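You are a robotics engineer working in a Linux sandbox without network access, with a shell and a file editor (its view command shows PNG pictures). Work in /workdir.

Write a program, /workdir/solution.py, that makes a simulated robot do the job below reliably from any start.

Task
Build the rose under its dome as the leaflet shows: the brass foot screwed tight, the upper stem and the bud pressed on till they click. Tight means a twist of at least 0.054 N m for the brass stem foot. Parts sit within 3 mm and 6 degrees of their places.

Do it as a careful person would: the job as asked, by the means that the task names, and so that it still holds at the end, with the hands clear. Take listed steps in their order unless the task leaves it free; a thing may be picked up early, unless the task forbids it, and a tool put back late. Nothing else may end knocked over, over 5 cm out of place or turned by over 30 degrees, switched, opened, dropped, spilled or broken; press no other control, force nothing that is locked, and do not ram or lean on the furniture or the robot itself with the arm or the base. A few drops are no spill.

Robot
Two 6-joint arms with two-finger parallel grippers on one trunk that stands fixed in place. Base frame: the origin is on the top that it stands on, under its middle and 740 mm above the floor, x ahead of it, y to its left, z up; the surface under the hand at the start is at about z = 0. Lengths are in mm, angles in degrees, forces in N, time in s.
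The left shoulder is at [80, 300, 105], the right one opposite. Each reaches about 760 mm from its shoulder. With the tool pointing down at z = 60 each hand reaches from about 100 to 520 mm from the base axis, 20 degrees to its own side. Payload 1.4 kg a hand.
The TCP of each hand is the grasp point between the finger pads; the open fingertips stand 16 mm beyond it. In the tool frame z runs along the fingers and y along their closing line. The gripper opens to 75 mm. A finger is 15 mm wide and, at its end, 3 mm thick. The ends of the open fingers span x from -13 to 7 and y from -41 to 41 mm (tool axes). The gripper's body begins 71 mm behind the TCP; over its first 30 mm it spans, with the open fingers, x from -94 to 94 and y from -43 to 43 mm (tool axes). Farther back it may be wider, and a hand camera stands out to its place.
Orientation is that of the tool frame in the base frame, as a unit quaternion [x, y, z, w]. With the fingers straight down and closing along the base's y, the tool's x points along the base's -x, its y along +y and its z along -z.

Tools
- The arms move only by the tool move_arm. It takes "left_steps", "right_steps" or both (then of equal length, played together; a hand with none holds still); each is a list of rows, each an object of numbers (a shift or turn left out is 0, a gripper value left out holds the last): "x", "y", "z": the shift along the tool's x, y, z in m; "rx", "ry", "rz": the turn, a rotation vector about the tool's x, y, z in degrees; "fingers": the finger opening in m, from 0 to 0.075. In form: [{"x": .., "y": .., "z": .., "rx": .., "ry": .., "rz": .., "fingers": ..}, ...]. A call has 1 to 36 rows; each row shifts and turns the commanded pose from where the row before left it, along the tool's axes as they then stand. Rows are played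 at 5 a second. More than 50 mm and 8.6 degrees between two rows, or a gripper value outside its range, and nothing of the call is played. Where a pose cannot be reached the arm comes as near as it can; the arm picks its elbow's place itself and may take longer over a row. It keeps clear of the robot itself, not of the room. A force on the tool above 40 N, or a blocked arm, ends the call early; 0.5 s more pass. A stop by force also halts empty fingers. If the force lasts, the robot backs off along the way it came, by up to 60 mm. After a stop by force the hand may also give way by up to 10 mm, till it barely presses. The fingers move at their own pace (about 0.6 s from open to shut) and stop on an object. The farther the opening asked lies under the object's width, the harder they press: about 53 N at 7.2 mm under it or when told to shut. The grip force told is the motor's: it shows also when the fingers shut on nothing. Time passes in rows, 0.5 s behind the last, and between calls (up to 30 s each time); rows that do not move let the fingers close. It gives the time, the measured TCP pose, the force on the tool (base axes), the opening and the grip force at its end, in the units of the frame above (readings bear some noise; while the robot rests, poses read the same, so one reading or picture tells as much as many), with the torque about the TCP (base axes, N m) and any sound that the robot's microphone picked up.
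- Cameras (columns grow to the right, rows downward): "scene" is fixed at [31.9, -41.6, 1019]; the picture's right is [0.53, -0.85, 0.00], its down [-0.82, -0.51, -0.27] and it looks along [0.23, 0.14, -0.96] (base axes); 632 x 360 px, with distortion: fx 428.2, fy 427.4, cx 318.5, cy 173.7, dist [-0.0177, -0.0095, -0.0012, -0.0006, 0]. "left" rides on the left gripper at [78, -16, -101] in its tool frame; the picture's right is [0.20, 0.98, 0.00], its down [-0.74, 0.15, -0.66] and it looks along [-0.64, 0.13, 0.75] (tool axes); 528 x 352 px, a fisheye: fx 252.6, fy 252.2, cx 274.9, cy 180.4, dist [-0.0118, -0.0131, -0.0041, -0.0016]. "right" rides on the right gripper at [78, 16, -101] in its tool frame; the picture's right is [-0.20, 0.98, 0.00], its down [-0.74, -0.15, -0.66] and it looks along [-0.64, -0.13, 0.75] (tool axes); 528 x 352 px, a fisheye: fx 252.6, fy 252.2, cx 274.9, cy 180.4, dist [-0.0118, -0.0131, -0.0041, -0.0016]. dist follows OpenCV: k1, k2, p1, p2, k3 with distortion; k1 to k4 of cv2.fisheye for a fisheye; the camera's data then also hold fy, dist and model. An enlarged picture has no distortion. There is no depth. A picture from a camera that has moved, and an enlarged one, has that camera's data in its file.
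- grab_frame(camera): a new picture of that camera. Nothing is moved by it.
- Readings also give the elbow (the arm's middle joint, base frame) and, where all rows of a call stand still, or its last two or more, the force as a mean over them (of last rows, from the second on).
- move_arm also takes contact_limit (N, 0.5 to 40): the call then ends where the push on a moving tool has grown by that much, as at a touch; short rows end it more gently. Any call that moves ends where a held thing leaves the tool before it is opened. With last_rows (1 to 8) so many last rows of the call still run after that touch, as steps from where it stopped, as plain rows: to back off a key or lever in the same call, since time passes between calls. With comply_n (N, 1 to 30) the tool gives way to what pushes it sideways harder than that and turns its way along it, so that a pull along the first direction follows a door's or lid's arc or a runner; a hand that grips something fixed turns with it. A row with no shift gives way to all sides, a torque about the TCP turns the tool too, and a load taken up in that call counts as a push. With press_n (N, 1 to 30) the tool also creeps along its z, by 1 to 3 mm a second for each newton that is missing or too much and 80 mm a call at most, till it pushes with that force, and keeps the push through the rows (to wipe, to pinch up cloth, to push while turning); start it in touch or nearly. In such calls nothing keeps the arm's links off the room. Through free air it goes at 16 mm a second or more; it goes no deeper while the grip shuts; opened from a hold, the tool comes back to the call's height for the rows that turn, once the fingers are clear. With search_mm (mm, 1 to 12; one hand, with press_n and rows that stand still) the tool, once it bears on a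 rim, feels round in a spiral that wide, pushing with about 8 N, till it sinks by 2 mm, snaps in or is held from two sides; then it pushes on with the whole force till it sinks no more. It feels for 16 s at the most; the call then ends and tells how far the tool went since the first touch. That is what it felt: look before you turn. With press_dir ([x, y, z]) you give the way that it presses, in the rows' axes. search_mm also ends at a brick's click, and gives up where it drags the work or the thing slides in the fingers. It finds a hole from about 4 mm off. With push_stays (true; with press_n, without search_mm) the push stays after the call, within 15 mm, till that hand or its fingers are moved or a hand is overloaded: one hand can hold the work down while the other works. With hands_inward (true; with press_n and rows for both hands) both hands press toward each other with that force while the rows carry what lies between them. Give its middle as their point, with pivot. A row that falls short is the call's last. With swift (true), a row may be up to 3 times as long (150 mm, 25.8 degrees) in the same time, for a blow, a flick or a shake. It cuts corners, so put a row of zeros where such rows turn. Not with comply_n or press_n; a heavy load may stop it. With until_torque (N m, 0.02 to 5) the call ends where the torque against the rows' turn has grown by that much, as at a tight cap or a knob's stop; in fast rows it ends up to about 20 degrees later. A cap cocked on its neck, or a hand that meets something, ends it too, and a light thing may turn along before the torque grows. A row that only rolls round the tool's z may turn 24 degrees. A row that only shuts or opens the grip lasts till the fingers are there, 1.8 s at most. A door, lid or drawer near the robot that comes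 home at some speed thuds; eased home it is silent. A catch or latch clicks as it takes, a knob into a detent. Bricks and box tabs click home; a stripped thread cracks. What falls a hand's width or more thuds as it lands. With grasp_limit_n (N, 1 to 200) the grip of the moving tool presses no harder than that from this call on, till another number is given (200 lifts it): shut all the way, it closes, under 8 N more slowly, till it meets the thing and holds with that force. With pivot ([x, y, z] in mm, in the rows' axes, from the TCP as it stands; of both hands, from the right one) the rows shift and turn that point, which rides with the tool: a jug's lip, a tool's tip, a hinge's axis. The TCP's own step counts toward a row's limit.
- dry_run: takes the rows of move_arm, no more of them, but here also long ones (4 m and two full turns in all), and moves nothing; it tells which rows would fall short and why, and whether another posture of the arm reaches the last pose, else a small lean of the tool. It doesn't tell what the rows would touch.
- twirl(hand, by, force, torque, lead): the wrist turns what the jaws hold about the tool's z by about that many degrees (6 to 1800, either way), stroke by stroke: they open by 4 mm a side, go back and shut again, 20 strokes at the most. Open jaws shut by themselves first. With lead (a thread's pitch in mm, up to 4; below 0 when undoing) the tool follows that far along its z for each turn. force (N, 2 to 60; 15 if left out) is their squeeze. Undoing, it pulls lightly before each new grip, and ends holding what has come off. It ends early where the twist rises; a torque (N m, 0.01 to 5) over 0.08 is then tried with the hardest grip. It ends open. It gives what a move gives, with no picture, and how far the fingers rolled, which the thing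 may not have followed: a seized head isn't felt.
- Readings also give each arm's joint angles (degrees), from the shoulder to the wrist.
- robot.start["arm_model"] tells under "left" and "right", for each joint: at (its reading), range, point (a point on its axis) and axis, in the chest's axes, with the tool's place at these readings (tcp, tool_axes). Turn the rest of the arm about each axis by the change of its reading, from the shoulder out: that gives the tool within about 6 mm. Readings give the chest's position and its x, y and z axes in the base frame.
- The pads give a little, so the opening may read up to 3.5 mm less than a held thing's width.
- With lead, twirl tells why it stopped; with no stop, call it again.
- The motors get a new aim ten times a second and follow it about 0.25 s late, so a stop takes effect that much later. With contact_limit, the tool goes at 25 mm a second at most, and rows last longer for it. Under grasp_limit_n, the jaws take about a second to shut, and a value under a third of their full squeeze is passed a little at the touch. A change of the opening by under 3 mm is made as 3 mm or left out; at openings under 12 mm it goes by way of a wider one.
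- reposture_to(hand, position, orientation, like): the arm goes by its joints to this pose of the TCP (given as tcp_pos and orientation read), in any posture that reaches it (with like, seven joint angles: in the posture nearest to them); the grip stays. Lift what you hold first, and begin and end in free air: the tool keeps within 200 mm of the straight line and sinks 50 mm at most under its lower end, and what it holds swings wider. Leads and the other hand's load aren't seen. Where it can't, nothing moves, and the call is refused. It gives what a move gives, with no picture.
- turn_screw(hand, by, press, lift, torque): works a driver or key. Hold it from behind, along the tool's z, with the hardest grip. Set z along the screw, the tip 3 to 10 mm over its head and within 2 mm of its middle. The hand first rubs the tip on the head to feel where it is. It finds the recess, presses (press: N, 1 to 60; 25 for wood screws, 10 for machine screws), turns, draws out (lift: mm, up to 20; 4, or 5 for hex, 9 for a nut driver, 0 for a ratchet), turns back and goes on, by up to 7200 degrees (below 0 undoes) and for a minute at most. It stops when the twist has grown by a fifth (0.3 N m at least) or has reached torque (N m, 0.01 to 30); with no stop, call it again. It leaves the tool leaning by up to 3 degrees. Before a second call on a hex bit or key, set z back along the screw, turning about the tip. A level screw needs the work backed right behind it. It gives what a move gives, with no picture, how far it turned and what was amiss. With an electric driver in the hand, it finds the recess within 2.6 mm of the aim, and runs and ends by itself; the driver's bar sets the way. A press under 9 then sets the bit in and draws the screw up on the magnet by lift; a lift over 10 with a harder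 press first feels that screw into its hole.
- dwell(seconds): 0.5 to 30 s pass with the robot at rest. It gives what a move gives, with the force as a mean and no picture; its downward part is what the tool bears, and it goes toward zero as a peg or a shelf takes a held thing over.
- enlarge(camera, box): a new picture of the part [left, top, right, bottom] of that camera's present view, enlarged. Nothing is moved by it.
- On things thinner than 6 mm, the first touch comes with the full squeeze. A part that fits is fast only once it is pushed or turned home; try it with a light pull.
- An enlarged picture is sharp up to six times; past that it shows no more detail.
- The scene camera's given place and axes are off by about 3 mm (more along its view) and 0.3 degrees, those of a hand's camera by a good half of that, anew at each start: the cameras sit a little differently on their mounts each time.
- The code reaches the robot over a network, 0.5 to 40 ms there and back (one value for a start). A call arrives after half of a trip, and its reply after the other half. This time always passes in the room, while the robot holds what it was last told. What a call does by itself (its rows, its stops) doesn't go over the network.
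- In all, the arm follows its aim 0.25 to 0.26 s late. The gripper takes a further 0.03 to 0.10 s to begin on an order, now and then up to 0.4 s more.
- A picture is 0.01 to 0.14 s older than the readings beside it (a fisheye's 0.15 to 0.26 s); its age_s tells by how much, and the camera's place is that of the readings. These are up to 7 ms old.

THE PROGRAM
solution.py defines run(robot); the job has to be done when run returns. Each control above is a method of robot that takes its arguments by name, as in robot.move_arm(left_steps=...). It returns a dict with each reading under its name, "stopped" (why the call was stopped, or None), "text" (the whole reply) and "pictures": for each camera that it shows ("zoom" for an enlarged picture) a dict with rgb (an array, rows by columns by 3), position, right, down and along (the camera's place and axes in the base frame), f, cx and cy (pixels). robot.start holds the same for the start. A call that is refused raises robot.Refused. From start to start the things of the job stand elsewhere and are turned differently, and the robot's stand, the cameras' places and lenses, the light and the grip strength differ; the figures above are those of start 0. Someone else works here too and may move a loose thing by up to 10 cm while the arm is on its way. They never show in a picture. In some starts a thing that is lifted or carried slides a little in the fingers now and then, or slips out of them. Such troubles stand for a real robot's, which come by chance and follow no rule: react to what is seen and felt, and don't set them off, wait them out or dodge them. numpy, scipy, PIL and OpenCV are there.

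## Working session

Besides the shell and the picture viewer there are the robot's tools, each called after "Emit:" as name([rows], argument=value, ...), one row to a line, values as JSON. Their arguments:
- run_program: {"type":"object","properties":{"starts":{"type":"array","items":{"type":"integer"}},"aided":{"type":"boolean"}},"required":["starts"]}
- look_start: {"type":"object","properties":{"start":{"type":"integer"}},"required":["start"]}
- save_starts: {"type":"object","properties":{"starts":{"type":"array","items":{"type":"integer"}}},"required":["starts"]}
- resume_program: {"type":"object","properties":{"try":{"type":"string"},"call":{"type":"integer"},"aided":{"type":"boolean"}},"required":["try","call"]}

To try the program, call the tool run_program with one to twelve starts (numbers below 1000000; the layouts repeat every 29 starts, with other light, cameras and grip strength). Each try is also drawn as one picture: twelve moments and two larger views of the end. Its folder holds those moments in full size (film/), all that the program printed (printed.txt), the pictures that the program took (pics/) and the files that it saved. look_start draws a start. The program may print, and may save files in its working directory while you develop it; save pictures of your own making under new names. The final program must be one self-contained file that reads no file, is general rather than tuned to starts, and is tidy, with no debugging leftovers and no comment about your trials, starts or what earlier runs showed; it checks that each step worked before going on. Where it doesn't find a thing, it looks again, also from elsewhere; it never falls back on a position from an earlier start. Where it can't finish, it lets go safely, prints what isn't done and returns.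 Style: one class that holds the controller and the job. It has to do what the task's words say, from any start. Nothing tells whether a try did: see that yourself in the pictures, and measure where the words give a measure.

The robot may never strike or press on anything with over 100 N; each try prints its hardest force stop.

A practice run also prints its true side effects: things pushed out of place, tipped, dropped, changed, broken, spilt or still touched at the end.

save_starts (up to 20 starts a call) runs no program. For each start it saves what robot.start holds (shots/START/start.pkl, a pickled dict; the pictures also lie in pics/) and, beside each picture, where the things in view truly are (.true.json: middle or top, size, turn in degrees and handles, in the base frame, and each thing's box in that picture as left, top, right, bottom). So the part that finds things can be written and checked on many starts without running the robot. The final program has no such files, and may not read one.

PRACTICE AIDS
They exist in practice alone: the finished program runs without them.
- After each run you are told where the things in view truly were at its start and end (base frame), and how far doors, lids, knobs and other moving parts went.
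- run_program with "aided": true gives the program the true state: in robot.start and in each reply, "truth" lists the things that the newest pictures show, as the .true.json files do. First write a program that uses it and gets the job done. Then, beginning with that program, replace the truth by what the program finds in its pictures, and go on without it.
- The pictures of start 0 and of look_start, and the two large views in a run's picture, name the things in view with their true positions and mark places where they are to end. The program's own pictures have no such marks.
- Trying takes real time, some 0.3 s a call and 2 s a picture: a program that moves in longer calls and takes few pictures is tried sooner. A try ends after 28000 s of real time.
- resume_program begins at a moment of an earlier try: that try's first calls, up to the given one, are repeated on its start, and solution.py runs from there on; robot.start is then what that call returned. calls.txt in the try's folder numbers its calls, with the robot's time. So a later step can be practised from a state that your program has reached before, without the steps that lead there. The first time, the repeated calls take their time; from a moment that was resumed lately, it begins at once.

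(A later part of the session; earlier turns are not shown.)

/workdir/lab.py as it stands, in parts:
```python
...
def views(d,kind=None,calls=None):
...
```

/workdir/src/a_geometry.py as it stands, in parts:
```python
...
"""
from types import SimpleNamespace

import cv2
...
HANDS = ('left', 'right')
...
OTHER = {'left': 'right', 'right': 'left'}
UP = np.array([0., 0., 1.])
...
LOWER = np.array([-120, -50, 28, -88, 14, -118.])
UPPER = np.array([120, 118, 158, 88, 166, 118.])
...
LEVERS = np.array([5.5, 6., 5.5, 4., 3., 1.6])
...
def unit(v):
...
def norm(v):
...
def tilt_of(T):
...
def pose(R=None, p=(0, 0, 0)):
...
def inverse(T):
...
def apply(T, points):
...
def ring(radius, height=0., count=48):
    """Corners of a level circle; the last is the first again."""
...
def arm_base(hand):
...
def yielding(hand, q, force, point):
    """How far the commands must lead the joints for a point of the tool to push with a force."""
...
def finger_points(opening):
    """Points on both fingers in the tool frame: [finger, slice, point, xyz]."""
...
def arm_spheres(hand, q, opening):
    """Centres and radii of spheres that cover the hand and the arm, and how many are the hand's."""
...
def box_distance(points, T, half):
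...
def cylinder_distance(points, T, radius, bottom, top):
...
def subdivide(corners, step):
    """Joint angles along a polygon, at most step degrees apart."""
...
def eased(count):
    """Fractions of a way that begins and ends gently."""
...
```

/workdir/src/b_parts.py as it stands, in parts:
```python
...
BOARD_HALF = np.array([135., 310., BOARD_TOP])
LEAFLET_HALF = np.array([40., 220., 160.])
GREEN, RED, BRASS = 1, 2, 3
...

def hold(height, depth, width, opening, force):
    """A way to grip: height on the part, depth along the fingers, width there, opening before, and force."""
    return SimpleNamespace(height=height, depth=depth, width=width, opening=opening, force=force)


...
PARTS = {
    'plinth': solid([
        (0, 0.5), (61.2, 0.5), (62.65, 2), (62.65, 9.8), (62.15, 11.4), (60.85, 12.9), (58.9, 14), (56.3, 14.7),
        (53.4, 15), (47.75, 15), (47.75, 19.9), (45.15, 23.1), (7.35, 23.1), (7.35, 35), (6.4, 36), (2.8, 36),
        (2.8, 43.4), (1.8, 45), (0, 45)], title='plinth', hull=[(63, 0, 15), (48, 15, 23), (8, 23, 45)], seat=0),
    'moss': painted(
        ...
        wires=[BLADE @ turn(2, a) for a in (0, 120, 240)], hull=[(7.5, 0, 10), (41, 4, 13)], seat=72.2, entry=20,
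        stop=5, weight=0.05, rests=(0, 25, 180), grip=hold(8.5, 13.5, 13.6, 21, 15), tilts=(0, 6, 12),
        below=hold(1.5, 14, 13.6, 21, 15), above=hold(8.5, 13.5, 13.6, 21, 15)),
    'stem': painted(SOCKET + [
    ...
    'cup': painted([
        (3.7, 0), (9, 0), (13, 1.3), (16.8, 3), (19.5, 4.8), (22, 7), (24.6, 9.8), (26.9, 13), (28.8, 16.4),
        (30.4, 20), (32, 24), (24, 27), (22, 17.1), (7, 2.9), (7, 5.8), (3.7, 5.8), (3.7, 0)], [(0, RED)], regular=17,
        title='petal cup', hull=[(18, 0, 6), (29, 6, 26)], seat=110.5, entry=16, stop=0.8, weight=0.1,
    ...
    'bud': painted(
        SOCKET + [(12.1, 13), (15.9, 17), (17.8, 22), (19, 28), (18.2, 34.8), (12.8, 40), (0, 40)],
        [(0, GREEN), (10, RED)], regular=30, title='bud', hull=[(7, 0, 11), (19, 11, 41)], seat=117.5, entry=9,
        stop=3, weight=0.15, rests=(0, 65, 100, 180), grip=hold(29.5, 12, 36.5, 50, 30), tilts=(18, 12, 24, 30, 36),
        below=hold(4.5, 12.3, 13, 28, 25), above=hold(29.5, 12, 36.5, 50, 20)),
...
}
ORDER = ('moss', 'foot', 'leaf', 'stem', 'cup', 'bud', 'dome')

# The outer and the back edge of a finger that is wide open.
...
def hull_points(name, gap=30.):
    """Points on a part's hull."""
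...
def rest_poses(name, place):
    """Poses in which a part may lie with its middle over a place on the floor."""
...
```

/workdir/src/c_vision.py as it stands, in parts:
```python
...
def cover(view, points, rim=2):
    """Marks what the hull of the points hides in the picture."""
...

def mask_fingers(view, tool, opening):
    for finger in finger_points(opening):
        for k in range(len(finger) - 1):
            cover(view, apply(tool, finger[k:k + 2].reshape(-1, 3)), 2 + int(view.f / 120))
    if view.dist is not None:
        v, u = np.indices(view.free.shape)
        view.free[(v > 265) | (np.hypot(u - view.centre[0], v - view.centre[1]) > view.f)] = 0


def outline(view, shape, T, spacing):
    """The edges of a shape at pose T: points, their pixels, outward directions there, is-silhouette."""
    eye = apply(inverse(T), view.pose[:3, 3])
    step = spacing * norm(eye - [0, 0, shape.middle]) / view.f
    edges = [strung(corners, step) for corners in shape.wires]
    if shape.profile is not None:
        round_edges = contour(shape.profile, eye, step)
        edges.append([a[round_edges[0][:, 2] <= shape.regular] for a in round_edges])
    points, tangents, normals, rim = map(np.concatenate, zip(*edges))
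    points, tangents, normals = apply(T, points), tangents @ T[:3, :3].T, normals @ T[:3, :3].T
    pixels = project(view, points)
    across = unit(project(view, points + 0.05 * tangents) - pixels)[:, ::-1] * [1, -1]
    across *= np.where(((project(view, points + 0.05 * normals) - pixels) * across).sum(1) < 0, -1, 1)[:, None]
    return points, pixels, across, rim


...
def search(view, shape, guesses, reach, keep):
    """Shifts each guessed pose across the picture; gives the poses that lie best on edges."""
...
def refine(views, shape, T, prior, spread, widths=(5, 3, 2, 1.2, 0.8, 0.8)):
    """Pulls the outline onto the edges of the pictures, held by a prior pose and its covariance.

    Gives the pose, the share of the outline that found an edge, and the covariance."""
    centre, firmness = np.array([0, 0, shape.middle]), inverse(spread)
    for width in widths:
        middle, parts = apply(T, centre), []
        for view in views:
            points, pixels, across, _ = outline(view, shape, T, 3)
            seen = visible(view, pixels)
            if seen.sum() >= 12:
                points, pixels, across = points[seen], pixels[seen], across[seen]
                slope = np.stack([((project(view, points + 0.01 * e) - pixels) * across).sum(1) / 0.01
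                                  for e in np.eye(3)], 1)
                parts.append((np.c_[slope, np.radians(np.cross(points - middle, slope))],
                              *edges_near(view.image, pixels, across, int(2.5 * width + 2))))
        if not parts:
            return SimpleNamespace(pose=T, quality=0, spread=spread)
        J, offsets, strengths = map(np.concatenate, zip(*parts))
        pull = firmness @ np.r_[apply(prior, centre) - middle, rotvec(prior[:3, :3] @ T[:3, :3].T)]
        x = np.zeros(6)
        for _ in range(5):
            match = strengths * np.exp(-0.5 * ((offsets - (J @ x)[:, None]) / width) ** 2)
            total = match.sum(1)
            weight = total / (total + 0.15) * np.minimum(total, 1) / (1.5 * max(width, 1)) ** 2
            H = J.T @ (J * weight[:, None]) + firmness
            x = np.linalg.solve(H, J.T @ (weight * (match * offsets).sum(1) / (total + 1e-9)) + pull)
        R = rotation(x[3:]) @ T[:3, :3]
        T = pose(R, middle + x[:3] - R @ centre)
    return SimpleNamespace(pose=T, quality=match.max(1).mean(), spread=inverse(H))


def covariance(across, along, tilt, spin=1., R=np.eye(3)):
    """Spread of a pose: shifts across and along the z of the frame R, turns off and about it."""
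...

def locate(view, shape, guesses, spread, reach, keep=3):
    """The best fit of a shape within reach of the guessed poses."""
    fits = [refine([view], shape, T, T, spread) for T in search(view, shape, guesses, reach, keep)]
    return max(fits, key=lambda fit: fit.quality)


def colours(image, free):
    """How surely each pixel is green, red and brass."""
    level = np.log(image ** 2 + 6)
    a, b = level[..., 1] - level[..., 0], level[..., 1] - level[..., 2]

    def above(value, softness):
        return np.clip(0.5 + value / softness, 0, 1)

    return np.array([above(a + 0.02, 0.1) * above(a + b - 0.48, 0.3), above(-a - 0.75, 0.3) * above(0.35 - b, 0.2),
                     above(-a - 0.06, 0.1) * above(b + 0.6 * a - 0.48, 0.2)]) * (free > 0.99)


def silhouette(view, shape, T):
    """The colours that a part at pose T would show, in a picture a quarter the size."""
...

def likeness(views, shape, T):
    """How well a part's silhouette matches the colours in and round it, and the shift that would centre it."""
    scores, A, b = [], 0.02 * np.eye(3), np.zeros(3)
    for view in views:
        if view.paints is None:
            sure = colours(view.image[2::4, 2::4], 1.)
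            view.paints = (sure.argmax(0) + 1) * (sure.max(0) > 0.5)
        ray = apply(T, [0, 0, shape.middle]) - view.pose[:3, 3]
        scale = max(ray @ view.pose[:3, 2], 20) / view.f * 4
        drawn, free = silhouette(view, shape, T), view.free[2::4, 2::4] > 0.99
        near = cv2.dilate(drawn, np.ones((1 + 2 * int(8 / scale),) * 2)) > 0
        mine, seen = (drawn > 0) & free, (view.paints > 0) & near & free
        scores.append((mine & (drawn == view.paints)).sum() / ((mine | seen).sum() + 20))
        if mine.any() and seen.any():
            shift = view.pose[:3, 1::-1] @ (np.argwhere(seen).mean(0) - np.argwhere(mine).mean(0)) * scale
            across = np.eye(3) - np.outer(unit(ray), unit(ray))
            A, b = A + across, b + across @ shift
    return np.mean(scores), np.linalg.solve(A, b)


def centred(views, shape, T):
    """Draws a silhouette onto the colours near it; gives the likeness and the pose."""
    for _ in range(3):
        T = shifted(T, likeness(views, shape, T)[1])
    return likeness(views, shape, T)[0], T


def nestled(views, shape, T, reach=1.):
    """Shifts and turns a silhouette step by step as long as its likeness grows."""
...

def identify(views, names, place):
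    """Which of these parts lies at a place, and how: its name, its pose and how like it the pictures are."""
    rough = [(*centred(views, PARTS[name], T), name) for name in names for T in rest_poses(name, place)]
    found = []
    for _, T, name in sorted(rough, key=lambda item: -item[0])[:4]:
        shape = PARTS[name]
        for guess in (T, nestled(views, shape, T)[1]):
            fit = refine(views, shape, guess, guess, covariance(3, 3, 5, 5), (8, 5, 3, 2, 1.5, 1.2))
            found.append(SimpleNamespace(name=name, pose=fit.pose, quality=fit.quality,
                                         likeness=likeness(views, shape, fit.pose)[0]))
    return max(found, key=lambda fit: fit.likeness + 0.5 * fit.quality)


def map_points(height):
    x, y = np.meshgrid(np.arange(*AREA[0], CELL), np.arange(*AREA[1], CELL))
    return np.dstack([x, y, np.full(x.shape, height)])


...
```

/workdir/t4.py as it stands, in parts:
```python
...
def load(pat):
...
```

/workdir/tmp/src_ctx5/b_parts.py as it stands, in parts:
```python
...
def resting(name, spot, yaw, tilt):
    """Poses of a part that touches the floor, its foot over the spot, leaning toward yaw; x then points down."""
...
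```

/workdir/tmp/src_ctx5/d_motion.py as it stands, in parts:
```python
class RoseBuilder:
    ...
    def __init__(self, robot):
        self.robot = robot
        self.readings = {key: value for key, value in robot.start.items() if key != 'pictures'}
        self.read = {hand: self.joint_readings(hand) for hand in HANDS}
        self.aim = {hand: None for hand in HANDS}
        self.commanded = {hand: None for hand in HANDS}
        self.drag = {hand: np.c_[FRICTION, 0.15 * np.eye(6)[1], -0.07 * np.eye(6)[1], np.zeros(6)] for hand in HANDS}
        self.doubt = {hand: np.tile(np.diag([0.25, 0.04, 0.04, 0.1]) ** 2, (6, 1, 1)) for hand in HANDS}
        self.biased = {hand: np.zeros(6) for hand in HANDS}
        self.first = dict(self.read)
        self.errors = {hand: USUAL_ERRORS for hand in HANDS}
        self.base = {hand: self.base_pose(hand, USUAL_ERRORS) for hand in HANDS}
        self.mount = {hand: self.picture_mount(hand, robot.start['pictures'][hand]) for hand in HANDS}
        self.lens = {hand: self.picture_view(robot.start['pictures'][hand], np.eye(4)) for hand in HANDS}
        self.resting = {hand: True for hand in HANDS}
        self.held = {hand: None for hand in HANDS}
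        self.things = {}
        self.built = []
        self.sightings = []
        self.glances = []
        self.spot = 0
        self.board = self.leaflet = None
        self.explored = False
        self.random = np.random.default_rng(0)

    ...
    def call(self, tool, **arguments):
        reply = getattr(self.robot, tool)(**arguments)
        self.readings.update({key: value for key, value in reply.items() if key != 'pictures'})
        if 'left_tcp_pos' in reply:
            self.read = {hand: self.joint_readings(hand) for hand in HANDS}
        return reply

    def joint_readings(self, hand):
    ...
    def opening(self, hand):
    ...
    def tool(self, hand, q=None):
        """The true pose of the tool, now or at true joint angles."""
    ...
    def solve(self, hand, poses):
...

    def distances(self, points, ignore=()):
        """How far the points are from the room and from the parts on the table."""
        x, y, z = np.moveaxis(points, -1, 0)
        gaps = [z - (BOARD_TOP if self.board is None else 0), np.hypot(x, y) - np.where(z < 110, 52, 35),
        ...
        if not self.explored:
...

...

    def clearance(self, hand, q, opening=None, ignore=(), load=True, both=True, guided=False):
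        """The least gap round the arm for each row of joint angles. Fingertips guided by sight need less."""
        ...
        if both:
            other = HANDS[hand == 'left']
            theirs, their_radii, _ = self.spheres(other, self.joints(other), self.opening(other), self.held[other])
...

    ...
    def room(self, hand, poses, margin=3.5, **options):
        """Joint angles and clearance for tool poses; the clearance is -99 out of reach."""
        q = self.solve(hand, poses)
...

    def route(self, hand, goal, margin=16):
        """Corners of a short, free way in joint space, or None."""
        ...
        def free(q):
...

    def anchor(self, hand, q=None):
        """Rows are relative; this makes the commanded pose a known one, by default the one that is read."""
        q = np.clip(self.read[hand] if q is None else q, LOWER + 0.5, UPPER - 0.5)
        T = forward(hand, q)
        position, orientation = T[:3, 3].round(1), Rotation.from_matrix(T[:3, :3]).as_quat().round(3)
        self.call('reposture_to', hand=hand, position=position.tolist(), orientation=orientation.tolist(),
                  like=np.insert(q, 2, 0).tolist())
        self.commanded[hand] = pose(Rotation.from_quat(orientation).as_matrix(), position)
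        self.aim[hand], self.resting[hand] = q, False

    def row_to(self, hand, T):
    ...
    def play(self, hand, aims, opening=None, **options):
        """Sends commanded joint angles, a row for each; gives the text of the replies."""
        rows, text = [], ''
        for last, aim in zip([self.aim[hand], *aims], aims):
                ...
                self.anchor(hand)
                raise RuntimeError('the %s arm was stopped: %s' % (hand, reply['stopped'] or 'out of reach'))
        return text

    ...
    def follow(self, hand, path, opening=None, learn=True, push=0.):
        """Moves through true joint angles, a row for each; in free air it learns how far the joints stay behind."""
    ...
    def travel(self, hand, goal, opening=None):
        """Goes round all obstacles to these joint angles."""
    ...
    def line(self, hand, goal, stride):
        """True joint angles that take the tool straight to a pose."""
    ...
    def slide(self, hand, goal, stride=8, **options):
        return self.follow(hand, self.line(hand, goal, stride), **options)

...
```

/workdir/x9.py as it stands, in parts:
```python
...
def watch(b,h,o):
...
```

```bash
cd /workdir; grep -h "heard" runs/*/dev.log | cut -c1-200 | sort | uniq -c | sort -rn | head -5; python - <<'E'
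s=open('src/b_parts.py').read()
s=s.replace("""        (3.7, 0), (9, 0), (13, 1.3), (16.8, 3), (19.5, 4.8), (22, 7), (24.6, 9.8), (26.9, 13), (28.8, 16.4),
        (30.4, 20), (32, 24), (24, 27), (22, 17.1), (7, 2.9), (7, 5.8), (3.7, 5.8), (3.7, 0)], [(0, RED)], regular=17,""",
"""        (3.8, 0), (9, 0), (13, 1.3), (16.8, 3), (19.5, 4.8), (22, 7), (24.6, 9.8), (26.9, 13), (28.8, 16.4),
        (33.5, 27), (26, 27), (22, 17.1), (7, 2.9), (7, 5.8), (3.8, 5.8), (3.8, 0)], [(0, RED)], regular=17,""")
s=s.replace("SOCKET + [(12.1, 13), (15.9, 17), (17.8, 22), (19, 28), (18.2, 34.8), (12.8, 40), (0, 40)],","SOCKET + [(12.6, 13), (16, 17), (18.1, 22), (19.25, 28), (18.3, 34.8), (12.8, 41), (0, 41)],").replace("rests=(0, 65, 100, 180)","rests=(0, 64, 180)")
s=s.replace('''def hold(height, depth, width, opening, force):
    """A way to grip: height on the part, depth along the fingers, width there, opening before, and force."""
    return SimpleNamespace(height=height, depth=depth, width=width, opening=opening, force=force)''','''def hold(height, depth, width, opening, force, release=None):
    """A way to grip: height on the part, depth along the fingers, width there, opening before, force, and after."""
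    return SimpleNamespace(height=height, depth=depth, width=width, opening=opening, force=force,
                           release=release or opening)''')
s=s.replace("grip=hold(8.5, 13.5, 13.6, 21, 15), tilts","grip=hold(8.5, 13.5, 13.6, 21, 15, 19), tilts").replace("above=hold(8.5, 13.5, 13.6, 21, 15)","above=hold(8.5, 13.5, 13.6, 21, 15, 19)")
open('src/b_parts.py','w').write(s)

s=open('src/c_vision.py').read()
a=s.index("def mask_fingers("); b=s.index("def outline(")
s=s[:a]+'''def mask_fingers(view, tool, opening, within=np.inf):
    for finger in apply(tool, finger_points(opening)):
        for k in range(len(finger) - 1):
            if norm(finger[k] - view.pose[:3, 3]).min() < within:
                cover(view, finger[k:k + 2].reshape(-1, 3), 2 + int(view.f / 120))


def mask_part(view, name, T):
    for radius, bottom, top in PARTS[name].hull:
        cover(view, apply(T, np.r_[ring(radius + 1, bottom, 16), ring(radius + 1, top, 16)]))


'''+s[b:]
a=s.index("def locate("); b=s.index("def colours(")
s=s[:a]+'''def locate(view, shape, guesses, spread, reach, prior=None, keep=3):
    """The best fit of a shape within reach of the guessed poses."""
    fits = [refine([view], shape, T, T if prior is None else prior, spread)
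            for T in search(view, shape, guesses, reach, keep)]
    return max(fits, key=lambda fit: fit.quality)


'''+s[b:]
s=s.replace("def colours(image, free):","def colours(image, free=1.):")
a=s.index("def likeness("); b=s.index("def centred(")
s=s[:a]+'''def read_colours(view, known):
    """Notes the picture's colours, a quarter the size; -1 where it is masked or shows one of the known parts."""
    sure = colours(view.image[2::4, 2::4])
    view.paints = np.where(view.free[2::4, 2::4] > 0.99, (sure.argmax(0) + 1) * (sure.max(0) > 0.5), -1)
    for name, T in known.items():
        if name in LOOSE:
            drawn = cv2.dilate(silhouette(view, PARTS[name], T), np.ones((7, 7)))
            view.paints[(drawn > 0) & (drawn == view.paints)] = -1


def likeness(views, shape, T):
    """How well a part's silhouette matches the colours in and round it, and the shift that would centre it."""
    scores, A, b = [], 0.02 * np.eye(3), np.zeros(3)
    for view in views:
        ray = apply(T, [0, 0, shape.middle]) - view.pose[:3, 3]
        scale = max(ray @ view.pose[:3, 2], 20) / view.f * 4
        drawn = silhouette(view, shape, T)
        near = cv2.dilate(drawn, np.ones((1 + 2 * int(8 / scale),) * 2)) > 0
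        mine, seen = drawn * (view.paints >= 0), view.paints * (near & (view.paints > 0))
        counts = np.bincount((4 * mine + seen).ravel(), minlength=16).reshape(4, 4)
        same, either = np.diag(counts)[1:], (counts.sum(0) + counts.sum(1) - np.diag(counts))[1:]
        scores.append((same / (either + 12)) @ either ** 0.7 / ((either ** 0.7).sum() + 1e-9))
        if mine.any() and seen.any():
            shift = view.pose[:3, 1::-1] @ (np.argwhere(seen).mean(0) - np.argwhere(mine).mean(0)) * scale
            across = np.eye(3) - np.outer(unit(ray), unit(ray))
            A, b = A + across, b + across @ shift
    return np.mean(scores), np.linalg.solve(A, b)


'''+s[b:]
a=s.index("def identify("); b=s.index("def map_points(")
s=s[:a]+'''def judged(views, name, fit):
    """A fit with its likeness and a score of both edges and colours."""
    fit.name, fit.likeness = name, likeness(views, PARTS[name], fit.pose)[0]
    fit.score = fit.likeness + 0.7 * fit.quality
    return fit


def fit_part(view, name, T, spread, reach):
    """The best fit of a part near the pose T, or None if the picture doesn't show it there."""
    shape = PARTS[name]
    if name not in LOOSE:
        fit = locate(view, shape, [T], spread, reach, T)
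        return fit if fit.quality > 0.4 else None
    guesses = search(view, shape, [T], reach, 2) + [centred([view], shape, T)[1]]
    fits = [judged([view], name, refine([view], shape, guess, T, spread)) for guess in guesses]
    if max(fit.quality for fit in fits) < 0.45:
        guess = nestled([view], shape, guesses[-1], 0.6)[1]
        fits.append(judged([view], name, refine([view], shape, guess, guess, spread)))
    fit = max(fits, key=lambda fit: fit.score)
    return fit if fit.quality > 0.5 or (fit.likeness > 0.6 and fit.quality > 0.25) else None


def identify(views, names, place):
    """The fit of whichever of these parts lies at a place, in whatever pose."""
    rough = [(*centred(views, PARTS[name], T), name) for name in names for T in rest_poses(name, place)]
    rough.sort(key=lambda item: -item[0])
    level = [item for item in rough[3:] if item[2] == rough[0][2] and tilt_of(item[1]) < 1]
    fits = []
    for _, T, name in rough[:3] + level[:1]:
        shape = PARTS[name]
        for guess in (T, nestled(views, shape, T)[1], *search(views[0], shape, [T], 5, 1)):
            fit = refine(views, shape, guess, guess, covariance(3, 3, 4, 5), (8, 5, 3, 2, 1.5, 1.2))
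            fits.append(judged(views, name, fit))
    return max(fits, key=lambda fit: fit.score + 0.04 * (tilt_of(fit.pose) < 8))


'''+s[b:]
s=s.replace("""return SimpleNamespace(pose=T, quality=0, spread=spread)""","""return SimpleNamespace(pose=T, quality=0, shown=0)""").replace("""return SimpleNamespace(pose=T, quality=match.max(1).mean(), spread=inverse(H))""","""return SimpleNamespace(pose=T, quality=match.max(1).mean(), shown=seen.mean())""").replace("Gives the pose, the share of the outline that found an edge, and the covariance.","Gives the pose, the share of the outline that found an edge, and the share that is in view.")
open('src/c_vision.py','w').write(s)
s=open('src/b_parts.py').read()
s=s.replace("ORDER = ('moss', 'foot', 'leaf', 'stem', 'cup', 'bud', 'dome')\n","LOOSE = ('moss', 'foot', 'leaf', 'stem', 'cup', 'bud')\nORDER = (*LOOSE, 'dome')\n")
open('src/b_parts.py','w').write(s)

s=open('src/d_motion.py').read()
s=s.replace("""        self.spot = 0
        self.board = self.leaflet = None
        self.explored = False
""","""        self.misfit = 0
        self.clicks = 0
        self.board = self.leaflet = None
        self.ceiling = 200
""")
s=s.replace("""        reply = getattr(self.robot, tool)(**arguments)
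        self.readings.update""","""        try:
            reply = getattr(self.robot, tool)(**arguments)
        except self.robot.Refused as refusal:
            raise RuntimeError('%s was refused: %s' % (tool, refusal))
        self.clicks += len(re.findall('heard.*(snap|click)', reply['text']))
        self.readings.update""")
a=s.index("    def distances("); b=s.index("    def clearance(")
s=s[:a]+'''    def thing_distances(self, points, names):
        gaps = [cylinder_distance(points, self.things[name], *cylinder)
                for name in names if name in self.things for cylinder in PARTS[name].hull]
        return np.min(gaps + [np.full(points.shape[:-1], 999.)], 0)

    def distances(self, points, ignore=()):
        """How far the points are from the room, the things, and the layer where things may lie unseen."""
        x, y, z = np.moveaxis(points, -1, 0)
        gaps = [z, np.hypot(x, y) - np.where(z < 110, 52, 35), y + 570, 660 - y, np.where(z < 70, 595, 640) - x,
                self.thing_distances(points, set(self.things) - set(ignore))]
        gaps += [np.maximum(np.hypot(*np.moveaxis(points - arm_base(hand), -1, 0)[:2]) - 75, z - 12) for hand in HANDS]
        if self.board is not None:
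            gaps += [box_distance(points, self.board, BOARD_HALF), box_distance(points, self.leaflet, LEAFLET_HALF)]
        if self.ceiling:
            gaps.append(box_distance(points, pose(None, [450, 0, 0]), [300, 600, self.ceiling]))
        return np.min(gaps, 0)

    def spheres(self, hand, q, opening, load):
        """Spheres round the arm and round its load, and how many of them belong to the hand."""
        centres, radii, in_hand = arm_spheres(hand, q, opening)
        centres = apply(self.base[hand], centres)
        if load:
            skin = apply(load.pose, hull_points(load.name))
            centres = np.concatenate([apply(self.tool(hand, q), skin), centres], -2)
            radii, in_hand = np.r_[np.zeros(len(skin)), radii], in_hand + len(skin)
        return centres, radii, in_hand

'''+s[b:]
s=s.replace("other = HANDS[hand == 'left']","other = OTHER[hand]")
s=s.replace("""        self.call('reposture_to', hand=hand, position=position.tolist(), orientation=orientation.tolist(),
                  like=np.insert(q, 2, 0).tolist())
""","""        with suppress(RuntimeError):
            self.call('reposture_to', hand=hand, position=position.tolist(), orientation=orientation.tolist(),
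                      like=np.insert(q, 2, 0).tolist())
""")
s=s.replace('''    def anchor(self, hand, q=None):
        """Rows are relative; this makes the commanded pose a known one, by default the one that is read."""
        q = np.clip(self.read[hand] if q is None else q, LOWER + 0.5, UPPER - 0.5)''','''    def anchor(self, hand):
        """Rows are relative; this makes the commanded pose a known one: the one that is read."""
        q = np.clip(self.read[hand], LOWER + 0.5, UPPER - 0.5)''')
s=s.replace("self.aim[hand], self.resting[hand] = q, False\n","self.aim[hand], self.biased[hand], self.resting[hand] = q, np.zeros(6), False\n")
s=s.replace('''a row for each; gives the text of the replies."""
        rows, text = [], \'\'''','''a row for each."""
        rows = []''').replace("            text += reply['text']\n","").replace("""                self.anchor(hand)
                raise RuntimeError('the %s arm was stopped: %s' % (hand, reply['stopped'] or 'out of reach'))
        return text
""","""                if 'left the tool' in reply['text']:
                    self.held[hand] = None
                self.anchor(hand)
                raise RuntimeError('the %s arm was stopped: %s' % (hand, reply['stopped'] or 'out of reach'))
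""")
s=s.replace("""        name, grasp = self.held[hand]
        shape = PARTS[name]
        return (yielding(hand, q, shape.weight * UP, apply(grasp, [0, 0, shape.middle]))
                + yielding(hand, q, -push * UP, grasp[:3, 3]))""","""        load = self.held[hand]
        shape = PARTS[load.name]
        return (yielding(hand, q, shape.weight * UP, apply(load.pose, [0, 0, shape.middle]))
                + yielding(hand, q, -push * UP, load.pose[:3, 3]))""")
s=s.replace("text = self.play(hand, aims, opening)","self.play(hand, aims, opening)").replace("            self.doubt[hand] = P - gain[:, :, None] * spread[:, None]\n        return text\n","            self.doubt[hand] = P - gain[:, :, None] * spread[:, None]\n")
a=s.index("    def travel("); b=s.index("    def line(")
s=s[:a]+'''    def travel(self, hand, goals):
        """Goes round all obstacles to the first of these joint angles to which there is a free way.

        Near dome and plinth it goes in short legs, and the other hand checks on them before each."""
        corners = next((way for way in (self.route(hand, q) for q in goals) if way is not None), None)
        if corners is None:
            raise RuntimeError('no free way for the %s arm' % hand)
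        for a, b in zip(corners, corners[1:]):
            legs = np.linspace(a, b, 2 + int(self.passes_near(hand, a, b) * norm((b - a) * LEVERS) / 120))
            for start, end in zip(legs, legs[1:]):
                if self.passes_near(hand, start, end):
                    self.watch(OTHER[hand])
                way = end - start
                count = 3 + int(max(norm(way * LEVERS) / (16 if self.held[hand] else 24), abs(way).max() / 4.4))
                self.follow(hand, start + way * eased(count)[:, None])

    def passes_near(self, hand, a, b):
        """Whether dome or plinth, if someone has shifted them, could stand in the way between two postures."""
        centres, radii, _ = self.spheres(hand, subdivide(np.array([a, b]), 4), self.opening(hand), self.held[hand])
        names = ['plinth', 'dome', *self.built]
        top = max([apply(self.things[n], [0, 0, 2 * PARTS[n].middle])[2] for n in names if n in self.things] + [0])
        low = centres[..., 2] - radii < top + 8
        return bool((low & (self.thing_distances(centres, names) - radii < 105)).any())

    def go_to(self, hand, T):
        self.travel(hand, [self.solve(hand, T)])

'''+s[b:]
s=s.replace("        return self.follow(hand, self.line(","        self.follow(hand, self.line(")
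open('src/d_motion.py','w').write(s)
s=open('src/a_geometry.py').read()
s=s.replace("from types import SimpleNamespace\n","import re\nfrom contextlib import suppress\nfrom types import SimpleNamespace\n")
open('src/a_geometry.py','w').write(s)
E
grep -n "heard" runs/036_start9/dev.log runs/033_start9/dev.log | head -3; grep -rn -i "heard" runs/036_start9/*.txt | head -3 | cut -c1-300
```

```text
      1 570  1316 TEXT move_arm heard: snap
      1 454  1110 TEXT move_arm heard: snap
runs/036_start9/dev.log:31:570  1316 TEXT move_arm heard: snap
runs/033_start9/dev.log:32:454  1110 TEXT move_arm heard: snap
```

```bash
cd /workdir && ls && wc -l src/*.py
```

```text
base.py
build.py
dev.py
exp.py
fit.py
lab.py
mont.py
off.py
pics
runs
see.py
shots
solution.py
src
start0
t1.py
t2.py
t3.py
t4.py
t5.py
t6.py
tmp
views.py
vis.py
x1.py
x10.py
x11.py
x2.py
x3.py
x4.py
x5.py
x6.py
x7.py
x8.py
x9.py
xl.py
  254 src/a_geometry.py
  137 src/b_parts.py
  365 src/c_vision.py
  359 src/d_motion.py
  181 src/e_look.py
  160 src/f_handle.py
   58 src/g_plan.py
 1514 total
```

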